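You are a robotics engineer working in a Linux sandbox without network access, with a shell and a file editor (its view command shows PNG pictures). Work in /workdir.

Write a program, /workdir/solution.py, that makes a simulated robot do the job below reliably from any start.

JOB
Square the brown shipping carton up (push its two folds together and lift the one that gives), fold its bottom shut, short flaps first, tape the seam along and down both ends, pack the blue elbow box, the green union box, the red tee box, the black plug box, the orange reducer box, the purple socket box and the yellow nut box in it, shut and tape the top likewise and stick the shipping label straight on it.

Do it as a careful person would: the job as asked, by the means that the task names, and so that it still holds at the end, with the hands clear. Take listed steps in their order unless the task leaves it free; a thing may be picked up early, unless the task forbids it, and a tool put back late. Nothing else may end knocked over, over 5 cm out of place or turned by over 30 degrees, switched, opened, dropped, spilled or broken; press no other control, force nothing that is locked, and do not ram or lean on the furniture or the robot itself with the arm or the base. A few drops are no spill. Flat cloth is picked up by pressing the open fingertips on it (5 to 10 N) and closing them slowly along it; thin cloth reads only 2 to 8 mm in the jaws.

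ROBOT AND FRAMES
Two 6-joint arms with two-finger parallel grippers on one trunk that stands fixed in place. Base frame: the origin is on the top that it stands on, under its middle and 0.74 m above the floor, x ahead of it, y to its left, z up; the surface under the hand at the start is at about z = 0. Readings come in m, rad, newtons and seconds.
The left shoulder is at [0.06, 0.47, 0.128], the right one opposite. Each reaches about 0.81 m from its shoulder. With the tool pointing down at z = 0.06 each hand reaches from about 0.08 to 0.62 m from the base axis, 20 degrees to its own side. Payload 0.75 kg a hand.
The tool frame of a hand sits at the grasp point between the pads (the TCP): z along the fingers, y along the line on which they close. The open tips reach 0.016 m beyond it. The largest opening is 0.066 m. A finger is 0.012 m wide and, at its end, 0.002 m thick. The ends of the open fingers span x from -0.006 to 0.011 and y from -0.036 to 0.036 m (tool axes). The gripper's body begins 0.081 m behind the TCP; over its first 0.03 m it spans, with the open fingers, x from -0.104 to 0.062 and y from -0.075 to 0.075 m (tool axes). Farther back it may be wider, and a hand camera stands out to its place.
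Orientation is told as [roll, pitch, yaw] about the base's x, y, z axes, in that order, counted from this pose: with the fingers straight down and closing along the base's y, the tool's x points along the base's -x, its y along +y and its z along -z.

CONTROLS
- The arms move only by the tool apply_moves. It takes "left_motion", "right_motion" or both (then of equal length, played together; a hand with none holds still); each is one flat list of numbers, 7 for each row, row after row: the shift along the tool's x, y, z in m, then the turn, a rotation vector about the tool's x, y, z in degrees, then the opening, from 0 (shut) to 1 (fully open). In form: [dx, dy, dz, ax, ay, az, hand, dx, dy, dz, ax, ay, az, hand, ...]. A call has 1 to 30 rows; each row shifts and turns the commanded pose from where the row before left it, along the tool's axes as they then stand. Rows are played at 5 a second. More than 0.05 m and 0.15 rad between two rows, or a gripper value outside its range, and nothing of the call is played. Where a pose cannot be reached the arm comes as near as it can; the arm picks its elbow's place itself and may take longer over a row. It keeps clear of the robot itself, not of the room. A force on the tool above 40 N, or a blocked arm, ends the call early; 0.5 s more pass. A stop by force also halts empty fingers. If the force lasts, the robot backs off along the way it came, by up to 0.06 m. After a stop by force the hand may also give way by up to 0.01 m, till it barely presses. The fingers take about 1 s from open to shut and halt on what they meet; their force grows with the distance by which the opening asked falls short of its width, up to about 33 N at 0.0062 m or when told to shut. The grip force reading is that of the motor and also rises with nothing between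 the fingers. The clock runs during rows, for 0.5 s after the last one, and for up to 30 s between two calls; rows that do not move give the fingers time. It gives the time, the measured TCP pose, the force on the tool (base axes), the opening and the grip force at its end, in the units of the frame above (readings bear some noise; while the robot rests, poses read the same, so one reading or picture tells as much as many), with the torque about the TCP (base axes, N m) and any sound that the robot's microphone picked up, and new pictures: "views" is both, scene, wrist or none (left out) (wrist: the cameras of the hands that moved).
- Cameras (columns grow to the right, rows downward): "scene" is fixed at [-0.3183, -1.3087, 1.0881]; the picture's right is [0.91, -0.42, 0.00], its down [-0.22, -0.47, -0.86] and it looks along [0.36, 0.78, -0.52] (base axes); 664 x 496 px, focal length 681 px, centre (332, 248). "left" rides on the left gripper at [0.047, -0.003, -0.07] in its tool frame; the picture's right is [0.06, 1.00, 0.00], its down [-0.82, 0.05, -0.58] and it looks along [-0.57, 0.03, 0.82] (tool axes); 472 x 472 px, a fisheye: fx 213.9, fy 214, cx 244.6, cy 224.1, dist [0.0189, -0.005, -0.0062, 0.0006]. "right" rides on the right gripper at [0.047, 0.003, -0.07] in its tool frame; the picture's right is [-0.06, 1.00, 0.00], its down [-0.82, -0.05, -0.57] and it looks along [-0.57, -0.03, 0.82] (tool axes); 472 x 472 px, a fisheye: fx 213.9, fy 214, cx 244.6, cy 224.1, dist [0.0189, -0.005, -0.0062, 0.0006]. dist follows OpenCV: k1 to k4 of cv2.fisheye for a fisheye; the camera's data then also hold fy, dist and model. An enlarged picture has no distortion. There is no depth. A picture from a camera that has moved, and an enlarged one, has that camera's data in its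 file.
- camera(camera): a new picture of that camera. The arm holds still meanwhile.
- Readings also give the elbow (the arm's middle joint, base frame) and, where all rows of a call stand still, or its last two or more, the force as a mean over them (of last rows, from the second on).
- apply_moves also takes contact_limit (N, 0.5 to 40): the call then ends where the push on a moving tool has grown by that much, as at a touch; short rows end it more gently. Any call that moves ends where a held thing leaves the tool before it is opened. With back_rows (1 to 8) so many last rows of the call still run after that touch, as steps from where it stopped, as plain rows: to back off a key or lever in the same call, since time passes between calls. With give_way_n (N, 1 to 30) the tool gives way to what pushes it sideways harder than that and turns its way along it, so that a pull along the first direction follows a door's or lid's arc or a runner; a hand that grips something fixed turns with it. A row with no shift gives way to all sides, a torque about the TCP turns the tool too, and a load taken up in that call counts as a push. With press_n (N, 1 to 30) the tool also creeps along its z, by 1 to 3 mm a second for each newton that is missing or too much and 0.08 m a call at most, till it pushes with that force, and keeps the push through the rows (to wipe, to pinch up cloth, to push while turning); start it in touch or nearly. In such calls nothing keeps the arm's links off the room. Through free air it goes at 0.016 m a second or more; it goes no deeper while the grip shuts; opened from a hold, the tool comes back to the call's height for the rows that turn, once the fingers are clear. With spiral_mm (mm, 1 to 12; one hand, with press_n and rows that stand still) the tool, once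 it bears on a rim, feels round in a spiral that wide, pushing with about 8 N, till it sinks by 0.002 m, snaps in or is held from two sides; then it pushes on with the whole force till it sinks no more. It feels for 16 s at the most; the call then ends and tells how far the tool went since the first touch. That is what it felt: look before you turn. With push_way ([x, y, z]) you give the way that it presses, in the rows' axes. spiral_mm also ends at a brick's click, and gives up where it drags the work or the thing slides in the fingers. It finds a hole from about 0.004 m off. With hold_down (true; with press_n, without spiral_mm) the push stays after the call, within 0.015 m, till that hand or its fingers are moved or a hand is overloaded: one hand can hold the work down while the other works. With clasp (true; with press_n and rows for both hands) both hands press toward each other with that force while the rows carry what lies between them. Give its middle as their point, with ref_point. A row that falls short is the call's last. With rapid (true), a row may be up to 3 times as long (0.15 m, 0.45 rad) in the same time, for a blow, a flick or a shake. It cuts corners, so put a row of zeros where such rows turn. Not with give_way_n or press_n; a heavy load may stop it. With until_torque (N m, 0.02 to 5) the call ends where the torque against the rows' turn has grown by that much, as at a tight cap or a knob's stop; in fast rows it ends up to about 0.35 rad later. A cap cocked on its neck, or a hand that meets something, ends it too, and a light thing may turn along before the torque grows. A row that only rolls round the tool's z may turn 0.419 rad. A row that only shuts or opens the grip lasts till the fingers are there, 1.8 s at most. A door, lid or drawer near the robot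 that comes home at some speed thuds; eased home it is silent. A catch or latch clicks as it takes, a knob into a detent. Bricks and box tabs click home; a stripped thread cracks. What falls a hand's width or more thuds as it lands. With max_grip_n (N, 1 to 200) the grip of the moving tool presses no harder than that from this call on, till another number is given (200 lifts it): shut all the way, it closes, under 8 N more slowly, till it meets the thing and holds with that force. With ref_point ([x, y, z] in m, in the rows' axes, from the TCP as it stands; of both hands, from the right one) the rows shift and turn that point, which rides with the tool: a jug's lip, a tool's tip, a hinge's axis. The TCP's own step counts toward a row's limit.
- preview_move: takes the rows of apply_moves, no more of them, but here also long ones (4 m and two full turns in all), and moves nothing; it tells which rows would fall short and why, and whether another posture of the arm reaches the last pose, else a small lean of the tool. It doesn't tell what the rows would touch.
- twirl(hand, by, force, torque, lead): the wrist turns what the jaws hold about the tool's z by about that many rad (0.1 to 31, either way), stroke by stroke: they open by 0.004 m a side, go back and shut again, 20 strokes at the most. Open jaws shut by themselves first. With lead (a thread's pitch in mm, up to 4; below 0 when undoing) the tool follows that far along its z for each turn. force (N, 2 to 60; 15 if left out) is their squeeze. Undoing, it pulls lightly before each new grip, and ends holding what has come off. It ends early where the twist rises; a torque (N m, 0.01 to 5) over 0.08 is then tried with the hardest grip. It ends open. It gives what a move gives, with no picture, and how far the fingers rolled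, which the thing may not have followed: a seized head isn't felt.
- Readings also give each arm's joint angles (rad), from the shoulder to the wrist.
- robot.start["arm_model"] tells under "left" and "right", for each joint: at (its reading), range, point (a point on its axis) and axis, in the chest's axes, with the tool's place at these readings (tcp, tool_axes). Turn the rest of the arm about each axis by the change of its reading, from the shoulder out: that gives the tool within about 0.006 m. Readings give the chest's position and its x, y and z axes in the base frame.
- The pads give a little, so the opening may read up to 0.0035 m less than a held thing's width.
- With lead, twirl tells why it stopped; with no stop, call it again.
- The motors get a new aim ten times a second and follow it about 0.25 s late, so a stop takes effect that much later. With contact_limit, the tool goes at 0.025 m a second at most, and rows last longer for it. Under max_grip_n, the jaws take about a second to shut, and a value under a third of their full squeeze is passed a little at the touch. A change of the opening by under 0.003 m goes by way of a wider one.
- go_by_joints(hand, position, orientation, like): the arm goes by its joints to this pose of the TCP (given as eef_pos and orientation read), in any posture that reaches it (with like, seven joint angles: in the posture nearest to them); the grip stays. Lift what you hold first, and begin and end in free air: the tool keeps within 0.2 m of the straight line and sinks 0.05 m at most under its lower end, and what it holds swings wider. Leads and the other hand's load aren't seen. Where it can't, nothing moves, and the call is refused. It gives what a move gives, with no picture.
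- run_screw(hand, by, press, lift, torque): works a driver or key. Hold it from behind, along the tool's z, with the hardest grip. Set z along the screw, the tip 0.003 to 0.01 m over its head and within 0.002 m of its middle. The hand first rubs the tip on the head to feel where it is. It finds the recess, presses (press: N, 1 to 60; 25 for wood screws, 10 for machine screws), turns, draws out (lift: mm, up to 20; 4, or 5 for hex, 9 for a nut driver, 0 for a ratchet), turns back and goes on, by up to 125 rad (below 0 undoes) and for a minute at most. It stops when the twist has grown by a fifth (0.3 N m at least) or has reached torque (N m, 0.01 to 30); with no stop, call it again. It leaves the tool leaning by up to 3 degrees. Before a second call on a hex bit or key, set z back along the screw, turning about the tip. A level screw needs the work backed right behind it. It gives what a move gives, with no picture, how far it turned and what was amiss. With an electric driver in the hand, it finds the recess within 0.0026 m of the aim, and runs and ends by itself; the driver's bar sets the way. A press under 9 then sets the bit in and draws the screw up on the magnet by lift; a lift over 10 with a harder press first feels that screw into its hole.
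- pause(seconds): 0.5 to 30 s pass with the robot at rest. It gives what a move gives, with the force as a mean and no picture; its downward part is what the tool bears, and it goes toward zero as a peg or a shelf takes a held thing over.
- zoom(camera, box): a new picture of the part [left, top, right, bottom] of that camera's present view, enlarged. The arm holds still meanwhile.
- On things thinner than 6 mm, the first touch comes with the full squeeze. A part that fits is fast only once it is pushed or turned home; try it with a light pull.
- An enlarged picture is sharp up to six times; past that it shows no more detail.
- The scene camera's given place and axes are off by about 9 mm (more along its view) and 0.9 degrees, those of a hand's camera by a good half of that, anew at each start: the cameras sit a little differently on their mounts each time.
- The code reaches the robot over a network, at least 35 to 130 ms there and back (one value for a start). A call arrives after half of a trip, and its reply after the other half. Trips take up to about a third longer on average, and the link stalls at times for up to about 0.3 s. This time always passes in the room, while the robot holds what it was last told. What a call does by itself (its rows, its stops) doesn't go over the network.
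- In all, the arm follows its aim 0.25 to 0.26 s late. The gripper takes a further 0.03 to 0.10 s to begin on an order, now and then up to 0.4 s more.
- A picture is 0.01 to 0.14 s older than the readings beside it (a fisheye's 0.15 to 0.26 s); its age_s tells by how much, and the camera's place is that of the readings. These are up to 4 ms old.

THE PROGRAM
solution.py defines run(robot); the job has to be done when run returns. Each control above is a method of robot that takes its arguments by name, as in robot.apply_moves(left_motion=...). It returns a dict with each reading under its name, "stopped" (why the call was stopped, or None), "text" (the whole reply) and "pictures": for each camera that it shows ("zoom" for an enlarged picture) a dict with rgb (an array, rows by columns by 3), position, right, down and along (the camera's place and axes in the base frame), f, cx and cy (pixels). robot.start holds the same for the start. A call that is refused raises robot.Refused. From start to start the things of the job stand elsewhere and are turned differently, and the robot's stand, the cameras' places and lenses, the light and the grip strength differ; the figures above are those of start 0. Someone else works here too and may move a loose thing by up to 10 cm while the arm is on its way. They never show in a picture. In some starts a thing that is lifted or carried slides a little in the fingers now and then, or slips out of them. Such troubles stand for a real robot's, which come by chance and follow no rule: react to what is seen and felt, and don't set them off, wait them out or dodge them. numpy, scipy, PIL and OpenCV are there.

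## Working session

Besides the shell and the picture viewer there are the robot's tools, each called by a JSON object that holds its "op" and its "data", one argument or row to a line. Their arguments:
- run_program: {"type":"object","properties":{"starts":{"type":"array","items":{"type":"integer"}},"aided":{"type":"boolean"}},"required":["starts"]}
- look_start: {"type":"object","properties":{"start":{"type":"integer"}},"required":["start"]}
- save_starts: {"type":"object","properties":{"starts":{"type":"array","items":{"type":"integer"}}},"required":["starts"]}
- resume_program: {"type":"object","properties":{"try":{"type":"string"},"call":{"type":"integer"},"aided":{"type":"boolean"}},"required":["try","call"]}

Start 0 reads:
time_s: 0.0
left_eef_pos: [0.394, 0.4353, 0.2887]
left_orientation: [0.002, 0.009, 0.0]
left_contact_force: [0.2, -0.2, -0.2]
left_ft_torque: [-0.03, 0.01, -0.01]
left_width: 0.0662
left_grasp_force: 0.0
left_joint angles: [0.105, -0.054, 0.0, 1.433, -0.002, 1.773, 0.103]
left_elbow: [0.1031, 0.4662, 0.4315]
right_eef_pos: [0.3966, -0.4709, 0.2843]
right_orientation: [-0.002, 0.01, 0.002]
right_contact_force: [0.3, -0.6, 0.4]
right_ft_torque: [-0.01, -0.05, 0.01]
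right_width: 0.066
right_grasp_force: 0.1
right_joint angles: [-0.002, -0.052, 0.0, 1.445, -0.002, 1.761, -0.005]
right_elbow: [0.1069, -0.47, 0.4306]
chest position: [-0.0001, 0.0001, 0.1279]
chest axes: [[1.0, 0.0, 0.0], [0.0, 1.0, 0.0], [0.0, 0.0, 1.0]]
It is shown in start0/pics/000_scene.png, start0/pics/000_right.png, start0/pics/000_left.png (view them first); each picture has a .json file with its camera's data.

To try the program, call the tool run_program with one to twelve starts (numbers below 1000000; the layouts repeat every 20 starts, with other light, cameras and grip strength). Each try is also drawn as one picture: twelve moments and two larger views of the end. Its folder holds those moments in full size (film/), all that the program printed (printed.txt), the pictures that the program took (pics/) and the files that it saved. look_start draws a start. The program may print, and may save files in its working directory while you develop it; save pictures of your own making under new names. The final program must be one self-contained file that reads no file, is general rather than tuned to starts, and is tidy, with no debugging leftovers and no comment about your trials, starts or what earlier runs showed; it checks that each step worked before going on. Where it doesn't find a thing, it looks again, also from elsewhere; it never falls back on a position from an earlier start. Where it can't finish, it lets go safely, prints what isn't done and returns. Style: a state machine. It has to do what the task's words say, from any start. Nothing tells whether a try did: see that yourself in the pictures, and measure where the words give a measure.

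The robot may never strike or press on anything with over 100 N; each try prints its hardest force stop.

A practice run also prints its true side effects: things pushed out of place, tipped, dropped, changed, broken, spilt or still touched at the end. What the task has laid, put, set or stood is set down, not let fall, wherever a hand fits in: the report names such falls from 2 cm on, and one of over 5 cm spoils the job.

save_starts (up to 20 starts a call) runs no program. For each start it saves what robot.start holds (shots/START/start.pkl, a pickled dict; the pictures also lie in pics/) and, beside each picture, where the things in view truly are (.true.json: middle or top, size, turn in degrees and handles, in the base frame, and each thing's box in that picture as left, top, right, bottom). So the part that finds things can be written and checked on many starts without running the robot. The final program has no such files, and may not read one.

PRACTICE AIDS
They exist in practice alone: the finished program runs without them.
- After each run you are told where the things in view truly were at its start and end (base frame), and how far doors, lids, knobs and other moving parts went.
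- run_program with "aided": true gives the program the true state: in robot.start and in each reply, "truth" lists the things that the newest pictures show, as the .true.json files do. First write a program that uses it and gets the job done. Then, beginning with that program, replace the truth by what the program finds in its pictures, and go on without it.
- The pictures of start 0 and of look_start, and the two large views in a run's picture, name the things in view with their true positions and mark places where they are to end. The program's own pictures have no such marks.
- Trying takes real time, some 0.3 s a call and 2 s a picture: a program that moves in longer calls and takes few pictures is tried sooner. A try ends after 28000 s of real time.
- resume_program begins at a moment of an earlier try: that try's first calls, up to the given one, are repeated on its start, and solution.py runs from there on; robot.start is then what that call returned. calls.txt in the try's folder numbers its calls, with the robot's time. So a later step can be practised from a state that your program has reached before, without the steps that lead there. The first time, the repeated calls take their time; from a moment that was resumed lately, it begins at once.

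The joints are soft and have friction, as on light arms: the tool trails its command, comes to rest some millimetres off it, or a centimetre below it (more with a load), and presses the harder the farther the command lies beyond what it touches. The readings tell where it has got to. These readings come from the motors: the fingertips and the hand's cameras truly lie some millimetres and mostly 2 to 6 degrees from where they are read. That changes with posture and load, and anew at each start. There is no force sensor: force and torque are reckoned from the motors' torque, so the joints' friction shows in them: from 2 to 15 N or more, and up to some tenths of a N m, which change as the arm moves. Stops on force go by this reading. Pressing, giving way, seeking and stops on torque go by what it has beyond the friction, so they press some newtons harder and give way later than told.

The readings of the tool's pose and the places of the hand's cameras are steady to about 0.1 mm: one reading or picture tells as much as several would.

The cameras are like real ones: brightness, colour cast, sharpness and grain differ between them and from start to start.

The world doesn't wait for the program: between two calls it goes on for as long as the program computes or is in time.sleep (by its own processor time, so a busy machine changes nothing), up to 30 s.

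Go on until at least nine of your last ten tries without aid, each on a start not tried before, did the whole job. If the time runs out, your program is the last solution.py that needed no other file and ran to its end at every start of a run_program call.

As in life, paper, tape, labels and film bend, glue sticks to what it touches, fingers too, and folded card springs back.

```bash
cd /workdir; ls -laR . | head -50; nproc; free -g; python3 -c "import sys,numpy,scipy,cv2,PIL;print(sys.version,numpy.__version__,scipy.__version__,cv2.__version__,PIL.__version__)"; for f in start0/pics/*.json; do echo $f; cat $f; echo; done
```

```text
.:
total 16
drwxr-xr-x  4 agent agent 4096 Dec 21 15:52 .
drwxr-xr-x 22 root  root  4096 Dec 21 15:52 ..
drwxr-xr-x  2 agent agent 4096 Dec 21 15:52 pics
drwxr-xr-x  3 agent agent 4096 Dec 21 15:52 start0

./pics:
total 8
drwxr-xr-x 2 agent agent 4096 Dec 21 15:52 .
drwxr-xr-x 4 agent agent 4096 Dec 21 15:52 ..

./start0:
total 12
drwxr-xr-x 3 agent agent 4096 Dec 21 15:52 .
drwxr-xr-x 4 agent agent 4096 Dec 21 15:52 ..
drwxr-xr-x 2 agent agent 4096 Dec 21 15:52 pics

./start0/pics:
total 960
drwxr-xr-x 2 agent agent   4096 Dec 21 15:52 .
drwxr-xr-x 3 agent agent   4096 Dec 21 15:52 ..
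-rw-r--r-- 1 agent agent    274 Jan  1  1970 000_left.json
-rw-r--r-- 1 agent agent 273632 Jan  1  1970 000_left.png
-rw-r--r-- 1 agent agent    276 Jan  1  1970 000_right.json
-rw-r--r-- 1 agent agent 263677 Jan  1  1970 000_right.png
-rw-r--r-- 1 agent agent    199 Jan  1  1970 000_scene.json
-rw-r--r-- 1 agent agent 421063 Jan  1  1970 000_scene.png
2
               total        used        free      shared  buff/cache   available
Mem:               3           0           3           0           0           3
Swap:              0           0           0
3.13.15 (main, Aug  5 2026, 12:25:43) [GCC 15.3.0] 2.3.5 1.16.1 4.12.0 12.3.0
start0/pics/000_left.json
{"position": [0.3465, 0.4319, 0.3586], "right": [-0.0594, 0.9982, 0.0016], "down": [0.8212, 0.0479, 0.5686], "along": [0.5675, 0.0351, -0.8226], "f": 213.9, "cx": 244.6, "cy": 224.1, "fy": 214.0, "dist": [0.0189, -0.005, -0.0062, 0.0006], "model": "fisheye", "age_s": 0.204}
start0/pics/000_right.json
{"position": [0.3523, -0.4679, 0.3543], "right": [0.0576, 0.9983, -0.003], "down": [0.8228, -0.0458, 0.5665], "along": [0.5655, -0.0351, -0.8241], "f": 213.9, "cx": 244.6, "cy": 224.1, "fy": 214.0, "dist": [0.0189, -0.005, -0.0062, 0.0006], "model": "fisheye", "age_s": 0.155}
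start0/pics/000_scene.json
{"position": [-0.3183, -1.3087, 1.0881], "right": [0.9063, -0.4226, 0.0], "down": [-0.2183, -0.4683, -0.8562], "along": [0.3618, 0.776, -0.5167], "f": 681.4, "cx": 332.0, "cy": 248.0, "age_s": 0.089}
```

View /workdir/start0/pics/000_scene.png

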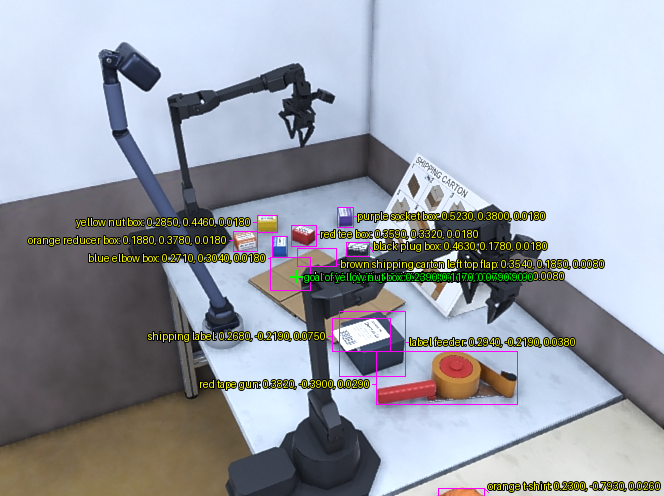

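View /workdir/start0/pics/000_right.png

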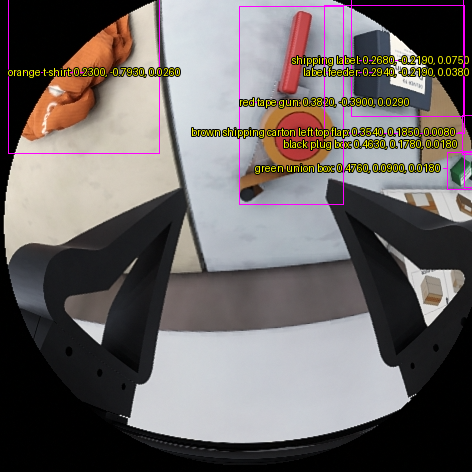

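View /workdir/start0/pics/000_left.png

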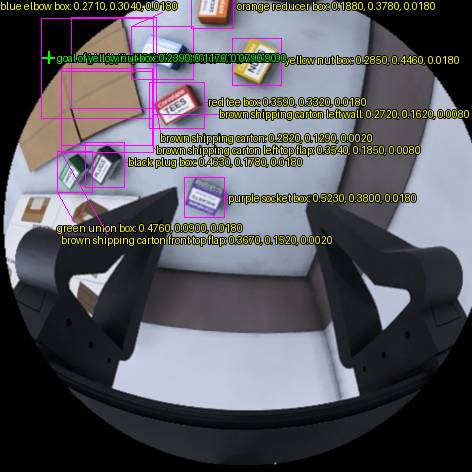

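{"op": "save_starts", "data": {
  "starts": [0,1,2,3,4,5,6,7,8,9,10,11,12,13,14,15,16,17,18,19]
}}

```text
shots/0: start.pkl, pics/000_scene.true.json, pics/000_right.true.json, pics/000_left.true.json
shots/1: start.pkl, pics/000_scene.true.json, pics/000_right.true.json, pics/000_left.true.json
shots/2: start.pkl, pics/000_scene.true.json, pics/000_right.true.json, pics/000_left.true.json
shots/3: start.pkl, pics/000_scene.true.json, pics/000_right.true.json, pics/000_left.true.json
shots/4: start.pkl, pics/000_scene.true.json, pics/000_right.true.json, pics/000_left.true.json
shots/5: start.pkl, pics/000_scene.true.json, pics/000_right.true.json, pics/000_left.true.json
shots/6: start.pkl, pics/000_scene.true.json, pics/000_right.true.json, pics/000_left.true.json
shots/7: start.pkl, pics/000_scene.true.json, pics/000_right.true.json, pics/000_left.true.json
shots/8: start.pkl, pics/000_scene.true.json, pics/000_right.true.json, pics/000_left.true.json
shots/9: start.pkl, pics/000_scene.true.json, pics/000_right.true.json, pics/000_left.true.json
shots/10: start.pkl, pics/000_scene.true.json, pics/000_right.true.json, pics/000_left.true.json
shots/11: start.pkl, pics/000_scene.true.json, pics/000_right.true.json, pics/000_left.true.json
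shots/12: start.pkl, pics/000_scene.true.json, pics/000_right.true.json, pics/000_left.true.json
shots/13: start.pkl, pics/000_scene.true.json, pics/000_right.true.json, pics/000_left.true.json
shots/14: start.pkl, pics/000_scene.true.json, pics/000_right.true.json, pics/000_left.true.json
shots/15: start.pkl, pics/000_scene.true.json, pics/000_right.true.json, pics/000_left.true.json
shots/16: start.pkl, pics/000_scene.true.json, pics/000_right.true.json, pics/000_left.true.json
shots/17: start.pkl, pics/000_scene.true.json, pics/000_right.true.json, pics/000_left.true.json
shots/18: start.pkl, pics/000_scene.true.json, pics/000_right.true.json, pics/000_left.true.json
shots/19: start.pkl, pics/000_scene.true.json, pics/000_right.true.json, pics/000_left.true.json
```

```bash
cd /workdir; ls -R shots/0; cat shots/0/pics/000_scene.true.json; echo; python3 -c "
import pickle
d=pickle.load(open('shots/0/start.pkl','rb'))
for k,v in d.items():
    if k!='pictures': print(k,':',v)
for k,v in d['pictures'].items(): print(k,{a:(b if a!='rgb' else b.shape) for a,b in v.items()})
"
```

```text
shots/0:
pics
start.pkl

shots/0/pics:
000_left.json
000_left.png
000_left.true.json
000_right.json
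000_right.png
000_right.true.json
000_scene.json
000_scene.png
000_scene.true.json
{"time_s": 0.0, "things": [{"name": "brown shipping carton", "centre": [0.282, 0.129, 0.002], "size": [0.22, 0.101, 0.004], "yaw": -74.0, "tilt": 0, "foot_top_z": [0.0, 0.004]}, {"name": "blue elbow box", "centre": [0.271, 0.304, 0.018], "size": [0.06, 0.042, 0.036], "yaw": 67.0, "tilt": 0, "foot_top_z": [0.0, 0.036], "box": [272, 236, 287, 257]}, {"name": "brown shipping carton inside", "top": [0.239, 0.117, 0.079], "size": [0.208, 0.138], "yaw": -74.0}, {"name": "green union box", "centre": [0.476, 0.09, 0.018], "size": [0.06, 0.042, 0.036], "yaw": 132.0, "tilt": 0, "foot_top_z": [0.0, 0.036]}, {"name": "red tee box", "centre": [0.359, 0.332, 0.018], "size": [0.06, 0.042, 0.036], "yaw": 120.0, "tilt": 0, "foot_top_z": [0.0, 0.036], "box": [291, 225, 316, 246]}, {"name": "black plug box", "centre": [0.463, 0.178, 0.018], "size": [0.06, 0.042, 0.036], "yaw": 139.0, "tilt": 0, "foot_top_z": [0.0, 0.036], "box": [346, 242, 369, 256]}, {"name": "orange reducer box", "centre": [0.188, 0.378, 0.018], "size": [0.06, 0.042, 0.036], "yaw": -2.0, "tilt": 0, "foot_top_z": [0.0, 0.036], "box": [233, 231, 257, 251]}, {"name": "purple socket box", "centre": [0.523, 0.38, 0.018], "size": [0.06, 0.042, 0.036], "yaw": -111.0, "tilt": 0, "foot_top_z": [0.0, 0.036], "box": [337, 207, 353, 227]}, {"name": "yellow nut box", "centre": [0.285, 0.446, 0.018], "size": [0.06, 0.042, 0.036], "yaw": 159.0, "tilt": 0, "foot_top_z": [0.0, 0.036], "box": [257, 215, 277, 232]}, {"name": "shipping label", "centre": [0.268, -0.219, 0.075], "size": [0.076, 0.114, 0.0], "yaw": -90.0, "tilt": 0, "foot_top_z": [0.075, 0.076], "box": [332, 318, 390, 351]}, {"name": "red tape gun", "centre": [0.382, -0.39, 0.029], "size": [0.307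, 0.125, 0.058], "yaw": -13.0, "tilt": 0, "foot_top_z": [0.0, 0.058], "handles": [[0.287, -0.386, 0.029]], "box": [376, 351, 517, 404]}, {"name": "label feeder", "centre": [0.294, -0.219, 0.038], "size": [0.12, 0.118, 0.075], "yaw": -90.0, "tilt": 0, "foot_top_z": [0.0, 0.075], "box": [339, 311, 405, 376]}, {"name": "brown shipping carton left top flap", "centre": [0.354, 0.185, 0.008], "handles": [[0.383, 0.193, 0.008]], "moves": "turns", "axis": [-0.27, 0.96, -0.03], "pivot": [0.318, 0.175, 0.008], "now": 0.0, "shut_open": [90.0, 0.0], "box": [297, 248, 336, 266]}, {"name": "brown shipping carton front top flap", "centre": [0.367, 0.152, 0.002], "handles": [[0.396, 0.16, 0.002]], "moves": "turns", "axis": [0.27, -0.96, 0.0], "pivot": [0.331, 0.142, 0.002], "now": 0.0, "shut_open": [90.0, 0.0]}, {"name": "brown shipping carton left wall", "centre": [0.272, 0.162, 0.008], "moves": "turns", "axis": [-0.96, -0.27, 0.0], "pivot": [0.293, 0.09, 0.009], "now": 2.0, "shut_open": [90.0, 0.0], "box": [270, 257, 310, 290]}, {"name": "orange t-shirt", "centre": [0.23, -0.793, 0.026], "corners": [[0.114, -0.66, 0.019], [0.151, -0.884, 0.005], [0.325, -0.928, 0.009], [0.264, -0.646, 0.002]], "top_z": 0.074, "box": [438, 488, 484, 496]}]}
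stopped : None
text : time_s: 0.0
left_eef_pos: [0.394, 0.4353, 0.2887]
left_orientation: [0.002, 0.009, 0.0]
left_contact_force: [0.2, -0.2, -0.2]
left_ft_torque: [-0.03, 0.01, -0.01]
left_width: 0.0662
left_grasp_force: 0.0
left_joint angles: [0.105, -0.054, 0.0, 1.433, -0.002, 1.773, 0.103]
left_elbow: [0.1031, 0.4662, 0.4315]
right_eef_pos: [0.3966, -0.4709, 0.2843]
right_orientation: [-0.002, 0.01, 0.002]
right_contact_force: [0.3, -0.6, 0.4]
right_ft_torque: [-0.01, -0.05, 0.01]
right_width: 0.066
right_grasp_force: 0.1
right_joint angles: [-0.002, -0.052, 0.0, 1.445, -0.002, 1.761, -0.005]
right_elbow: [0.1069, -0.47, 0.4306]
chest position: [-0.0001, 0.0001, 0.1279]
chest axes: [[1.0, 0.0, 0.0], [0.0, 1.0, 0.0], [0.0, 0.0, 1.0]]
time_s : 0.0
left_eef_pos : [0.394, 0.4353, 0.2887]
left_orientation : [0.002, 0.009, 0.0]
left_contact_force : [0.2, -0.2, -0.2]
left_ft_torque : [-0.03, 0.01, -0.01]
left_width : 0.0662
left_grasp_force : 0.0
left_joint angles : [0.105, -0.054, 0.0, 1.433, -0.002, 1.773, 0.103]
left_elbow : [0.1031, 0.4662, 0.4315]
right_eef_pos : [0.3966, -0.4709, 0.2843]
right_orientation : [-0.002, 0.01, 0.002]
right_contact_force : [0.3, -0.6, 0.4]
right_ft_torque : [-0.01, -0.05, 0.01]
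right_width : 0.066
right_grasp_force : 0.1
right_joint angles : [-0.002, -0.052, 0.0, 1.445, -0.002, 1.761, -0.005]
right_elbow : [0.1069, -0.47, 0.4306]
chest position : [-0.0001, 0.0001, 0.1279]
chest axes : [[1.0, 0.0, 0.0], [0.0, 1.0, 0.0], [0.0, 0.0, 1.0]]
arm_model : {'left': {'at': [0.1042, -0.0548, 0.0, 1.43239, -0.00105, 1.77273, 0.10263], 'range': [[-3.05433, 3.05433], [-1.81514, 1.22173], [0.0, 0.0], [0.03491, 3.10669], [-3.05433, 3.05433], [-1.8326, 2.19911], [-3.05433, 3.05433]], 'point': [[0.06, 0.47, -0.048], [0.06, 0.47, 0.0], [0.06, 0.47, 0.0], [0.1028, 0.4655, 0.3028], [0.298, 0.4451, 0.3412], [0.3956, 0.4349, 0.3604], [0.3947, 0.4351, 0.2557]], 'axis': [[0.0, 0.0, -1.0], [0.1041, 0.9946, 0.0], [0.0, 0.0, 0.0], [0.1041, 0.9946, 0.0], [-0.9761, 0.1022, -0.1919], [0.1039, 0.9946, 0.001], [0.0087, -0.0019, 1.0]], 'slides': [False, False, False, False, False, False, False], 'tcp': [0.394, 0.4352, 0.1607], 'tool_axes': [[-1.0, 0.0007, 0.0079], [0.0007, 1.0, 0.0019], [-0.0079, 0.0019, -1.0]]}, 'right': {'at': [-0.0014, -0.05236, 0.0, 1.44496, -0.00192, 1.76034, -0.00454], 'range': [[-3.05433, 3.05433], [-1.81514, 1.22173], [0.0, 0.0], [0.03491, 3.10669], [-3.05433, 3.05433], [-1.8326, 2.19911], [-3.05433, 3.05433]], 'point': [[0.06, -0.47, -0.048], [0.06, -0.47, 0.0], [0.06, -0.47, 0.0], [0.1038, -0.4701, 0.3027], [0.3006, -0.4703, 0.3382], [0.399, -0.4705, 0.3559], [0.3978, -0.4707, 0.2512]], 'axis': [[0.0, 0.0, 1.0], [0.0014, 1.0, 0.0], [0.0, 0.0, 0.0], [0.0014, 1.0, 0.0], [0.9842, -0.0014, 0.1772], [0.0017, 1.0, -0.0019], [-0.0115, -0.0019, -0.9999]], 'slides': [False, False, False, False, False, False, False], 'tcp': [0.3968, -0.4708, 0.1562], 'tool_axes': [[-0.9999, -0.002, 0.0107], [-0.002, 1.0, -0.0018], [-0.0107, -0.0018, -0.9999]]}}
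scene {'position': array([-0.3183, -1.3087,  1.0881]), 'right': array([ 0.9063, -0.4226,  0.    ]), 'down': array([-0.2183, -0.4683, -0.8562]), 'along': array([ 0.3618,  0.776 , -0.5167]), 'f': 681.4, 'cx': 332.0, 'cy': 248.0, 'age_s': 0.089, 'rgb': (496, 664, 3)}
right {'position': array([ 0.3523, -0.4679,  0.3543]), 'right': array([ 0.0576,  0.9983, -0.003 ]), 'down': array([ 0.8228, -0.0458,  0.5665]), 'along': array([ 0.5655, -0.0351, -0.8241]), 'f': 213.9, 'cx': 244.6, 'cy': 224.1, 'fy': 214.0, 'dist': array([ 0.0189, -0.005 , -0.0062,  0.0006]), 'model': 'fisheye', 'age_s': 0.155, 'rgb': (472, 472, 3)}
left {'position': array([0.3465, 0.4319, 0.3586]), 'right': array([-0.0594,  0.9982,  0.0016]), 'down': array([0.8212, 0.0479, 0.5686]), 'along': array([ 0.5675,  0.0351, -0.8226]), 'f': 213.9, 'cx': 244.6, 'cy': 224.1, 'fy': 214.0, 'dist': array([ 0.0189, -0.005 , -0.0062,  0.0006]), 'model': 'fisheye', 'age_s': 0.204, 'rgb': (472, 472, 3)}
```

```bash
cd /workdir; cat shots/0/pics/000_left.true.json; echo; cat shots/0/pics/000_right.true.json; pip list 2>/dev/null; which gcc g++ cc ffmpeg
```

```text
{"time_s": 0.0, "things": [{"name": "brown shipping carton", "centre": [0.282, 0.129, 0.002], "size": [0.22, 0.101, 0.004], "yaw": -74.0, "tilt": 0, "foot_top_z": [0.0, 0.004], "box": [71, 17, 156, 108]}, {"name": "blue elbow box", "centre": [0.271, 0.304, 0.018], "size": [0.06, 0.042, 0.036], "yaw": 67.0, "tilt": 0, "foot_top_z": [0.0, 0.036], "box": [131, 26, 193, 79]}, {"name": "brown shipping carton inside", "top": [0.239, 0.117, 0.079], "size": [0.208, 0.138], "yaw": -74.0}, {"name": "green union box", "centre": [0.476, 0.09, 0.018], "size": [0.06, 0.042, 0.036], "yaw": 132.0, "tilt": 0, "foot_top_z": [0.0, 0.036], "box": [57, 151, 92, 192]}, {"name": "red tee box",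 "centre": [0.359, 0.332, 0.018], "size": [0.06, 0.042, 0.036], "yaw": 120.0, "tilt": 0, "foot_top_z": [0.0, 0.036], "box": [149, 82, 204, 128]}, {"name": "black plug box", "centre": [0.463, 0.178, 0.018], "size": [0.06, 0.042, 0.036], "yaw": 139.0, "tilt": 0, "foot_top_z": [0.0, 0.036], "box": [85, 142, 124, 187]}, {"name": "orange reducer box", "centre": [0.188, 0.378, 0.018], "size": [0.06, 0.042, 0.036], "yaw": -2.0, "tilt": 0, "foot_top_z": [0.0, 0.036], "box": [191, -16, 233, 28]}, {"name": "purple socket box", "centre": [0.523, 0.38, 0.018], "size": [0.06, 0.042, 0.036], "yaw": -111.0, "tilt": 0, "foot_top_z": [0.0, 0.036], "box": [184, 177, 224, 217]}, {"name": "yellow nut box", "centre": [0.285, 0.446, 0.018], "size": [0.06, 0.042, 0.036], "yaw": 159.0, "tilt": 0, "foot_top_z": [0.0, 0.036], "box": [232, 38, 281, 85]}, {"name": "shipping label", "centre": [0.268, -0.219, 0.075], "size": [0.076, 0.114, 0.0], "yaw": -90.0, "tilt": 0, "foot_top_z": [0.075, 0.076]}, {"name": "red tape gun", "centre": [0.382, -0.39, 0.029], "size": [0.307, 0.125, 0.058], "yaw": -13.0, "tilt": 0, "foot_top_z": [0.0, 0.058], "handles": [[0.287, -0.386, 0.029]]}, {"name": "label feeder", "centre": [0.294, -0.219, 0.038], "size": [0.12, 0.118, 0.075], "yaw": -90.0, "tilt": 0, "foot_top_z": [0.0, 0.075]}, {"name": "brown shipping carton left top flap", "centre": [0.354, 0.185, 0.008], "handles": [[0.383, 0.193, 0.008]], "moves": "turns", "axis": [-0.27, 0.96, -0.03], "pivot": [0.318, 0.175, 0.008], "now": 0.0, "shut_open": [90.0, 0.0], "box": [61, 68, 152, 145]}, {"name": "brown shipping carton front top flap", "centre": [0.367, 0.152, 0.002], "handles": [[0.396, 0.16, 0.002]], "moves": "turns", "axis": [0.27, -0.96, 0.0], "pivot": [0.331, 0.142, 0.002], "now": 0.0, "shut_open": [90.0, 0.0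], "box": [61, 71, 153, 152]}, {"name": "brown shipping carton left wall", "centre": [0.272, 0.162, 0.008], "moves": "turns", "axis": [-0.96, -0.27, 0.0], "pivot": [0.293, 0.09, 0.009], "now": 2.0, "shut_open": [90.0, 0.0], "box": [41, 18, 153, 118]}, {"name": "orange t-shirt", "centre": [0.23, -0.793, 0.026], "corners": [[0.114, -0.66, 0.019], [0.151, -0.884, 0.005], [0.325, -0.928, 0.009], [0.264, -0.646, 0.002]], "top_z": 0.074}]}
{"time_s": 0.0, "things": [{"name": "brown shipping carton", "centre": [0.282, 0.129, 0.002], "size": [0.22, 0.101, 0.004], "yaw": -74.0, "tilt": 0, "foot_top_z": [0.0, 0.004]}, {"name": "blue elbow box", "centre": [0.271, 0.304, 0.018], "size": [0.06, 0.042, 0.036], "yaw": 67.0, "tilt": 0, "foot_top_z": [0.0, 0.036]}, {"name": "brown shipping carton inside", "top": [0.239, 0.117, 0.079], "size": [0.208, 0.138], "yaw": -74.0}, {"name": "green union box", "centre": [0.476, 0.09, 0.018], "size": [0.06, 0.042, 0.036], "yaw": 132.0, "tilt": 0, "foot_top_z": [0.0, 0.036], "box": [447, 152, 474, 189]}, {"name": "red tee box", "centre": [0.359, 0.332, 0.018], "size": [0.06, 0.042, 0.036], "yaw": 120.0, "tilt": 0, "foot_top_z": [0.0, 0.036]}, {"name": "black plug box", "centre": [0.463, 0.178, 0.018], "size": [0.06, 0.042, 0.036], "yaw": 139.0, "tilt": 0, "foot_top_z": [0.0, 0.036], "box": [464, 151, 486, 187]}, {"name": "orange reducer box", "centre": [0.188, 0.378, 0.018], "size": [0.06, 0.042, 0.036], "yaw": -2.0, "tilt": 0, "foot_top_z": [0.0, 0.036]}, {"name": "purple socket box", "centre": [0.523, 0.38, 0.018], "size": [0.06, 0.042, 0.036], "yaw": -111.0, "tilt": 0, "foot_top_z": [0.0, 0.036]}, {"name": "yellow nut box", "centre": [0.285, 0.446, 0.018], "size": [0.06, 0.042, 0.036], "yaw": 159.0, "tilt": 0, "foot_top_z": [0.0, 0.036]}, {"name":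 "shipping label", "centre": [0.268, -0.219, 0.075], "size": [0.076, 0.114, 0.0], "yaw": -90.0, "tilt": 0, "foot_top_z": [0.075, 0.076], "box": [351, -1, 463, 116]}, {"name": "red tape gun", "centre": [0.382, -0.39, 0.029], "size": [0.307, 0.125, 0.058], "yaw": -13.0, "tilt": 0, "foot_top_z": [0.0, 0.058], "handles": [[0.287, -0.386, 0.029]], "box": [239, 6, 343, 204]}, {"name": "label feeder", "centre": [0.294, -0.219, 0.038], "size": [0.12, 0.118, 0.075], "yaw": -90.0, "tilt": 0, "foot_top_z": [0.0, 0.075], "box": [324, 5, 464, 133]}, {"name": "brown shipping carton left top flap", "centre": [0.354, 0.185, 0.008], "handles": [[0.383, 0.193, 0.008]], "moves": "turns", "axis": [-0.27, 0.96, -0.03], "pivot": [0.318, 0.175, 0.008], "now": 0.0, "shut_open": [90.0, 0.0], "box": [462, 115, 481, 154]}, {"name": "brown shipping carton front top flap", "centre": [0.367, 0.152, 0.002], "handles": [[0.396, 0.16, 0.002]], "moves": "turns", "axis": [0.27, -0.96, 0.0], "pivot": [0.331, 0.142, 0.002], "now": 0.0, "shut_open": [90.0, 0.0]}, {"name": "brown shipping carton left wall", "centre": [0.272, 0.162, 0.008], "moves": "turns", "axis": [-0.96, -0.27, 0.0], "pivot": [0.293, 0.09, 0.009], "now": 2.0, "shut_open": [90.0, 0.0]}, {"name": "orange t-shirt", "centre": [0.23, -0.793, 0.026], "corners": [[0.114, -0.66, 0.019], [0.151, -0.884, 0.005], [0.325, -0.928, 0.009], [0.264, -0.646, 0.002]], "top_z": 0.074, "box": [8, -9, 159, 153]}]}which: no gcc in (/usr/local/sbin:/usr/local/bin:/usr/sbin:/usr/bin:/sbin:/bin)
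which: no g++ in (/usr/local/sbin:/usr/local/bin:/usr/sbin:/usr/bin:/sbin:/bin)
which: no cc in (/usr/local/sbin:/usr/local/bin:/usr/sbin:/usr/bin:/sbin:/bin)
which: no ffmpeg in (/usr/local/sbin:/usr/local/bin:/usr/sbin:/usr/bin:/sbin:/bin)
```

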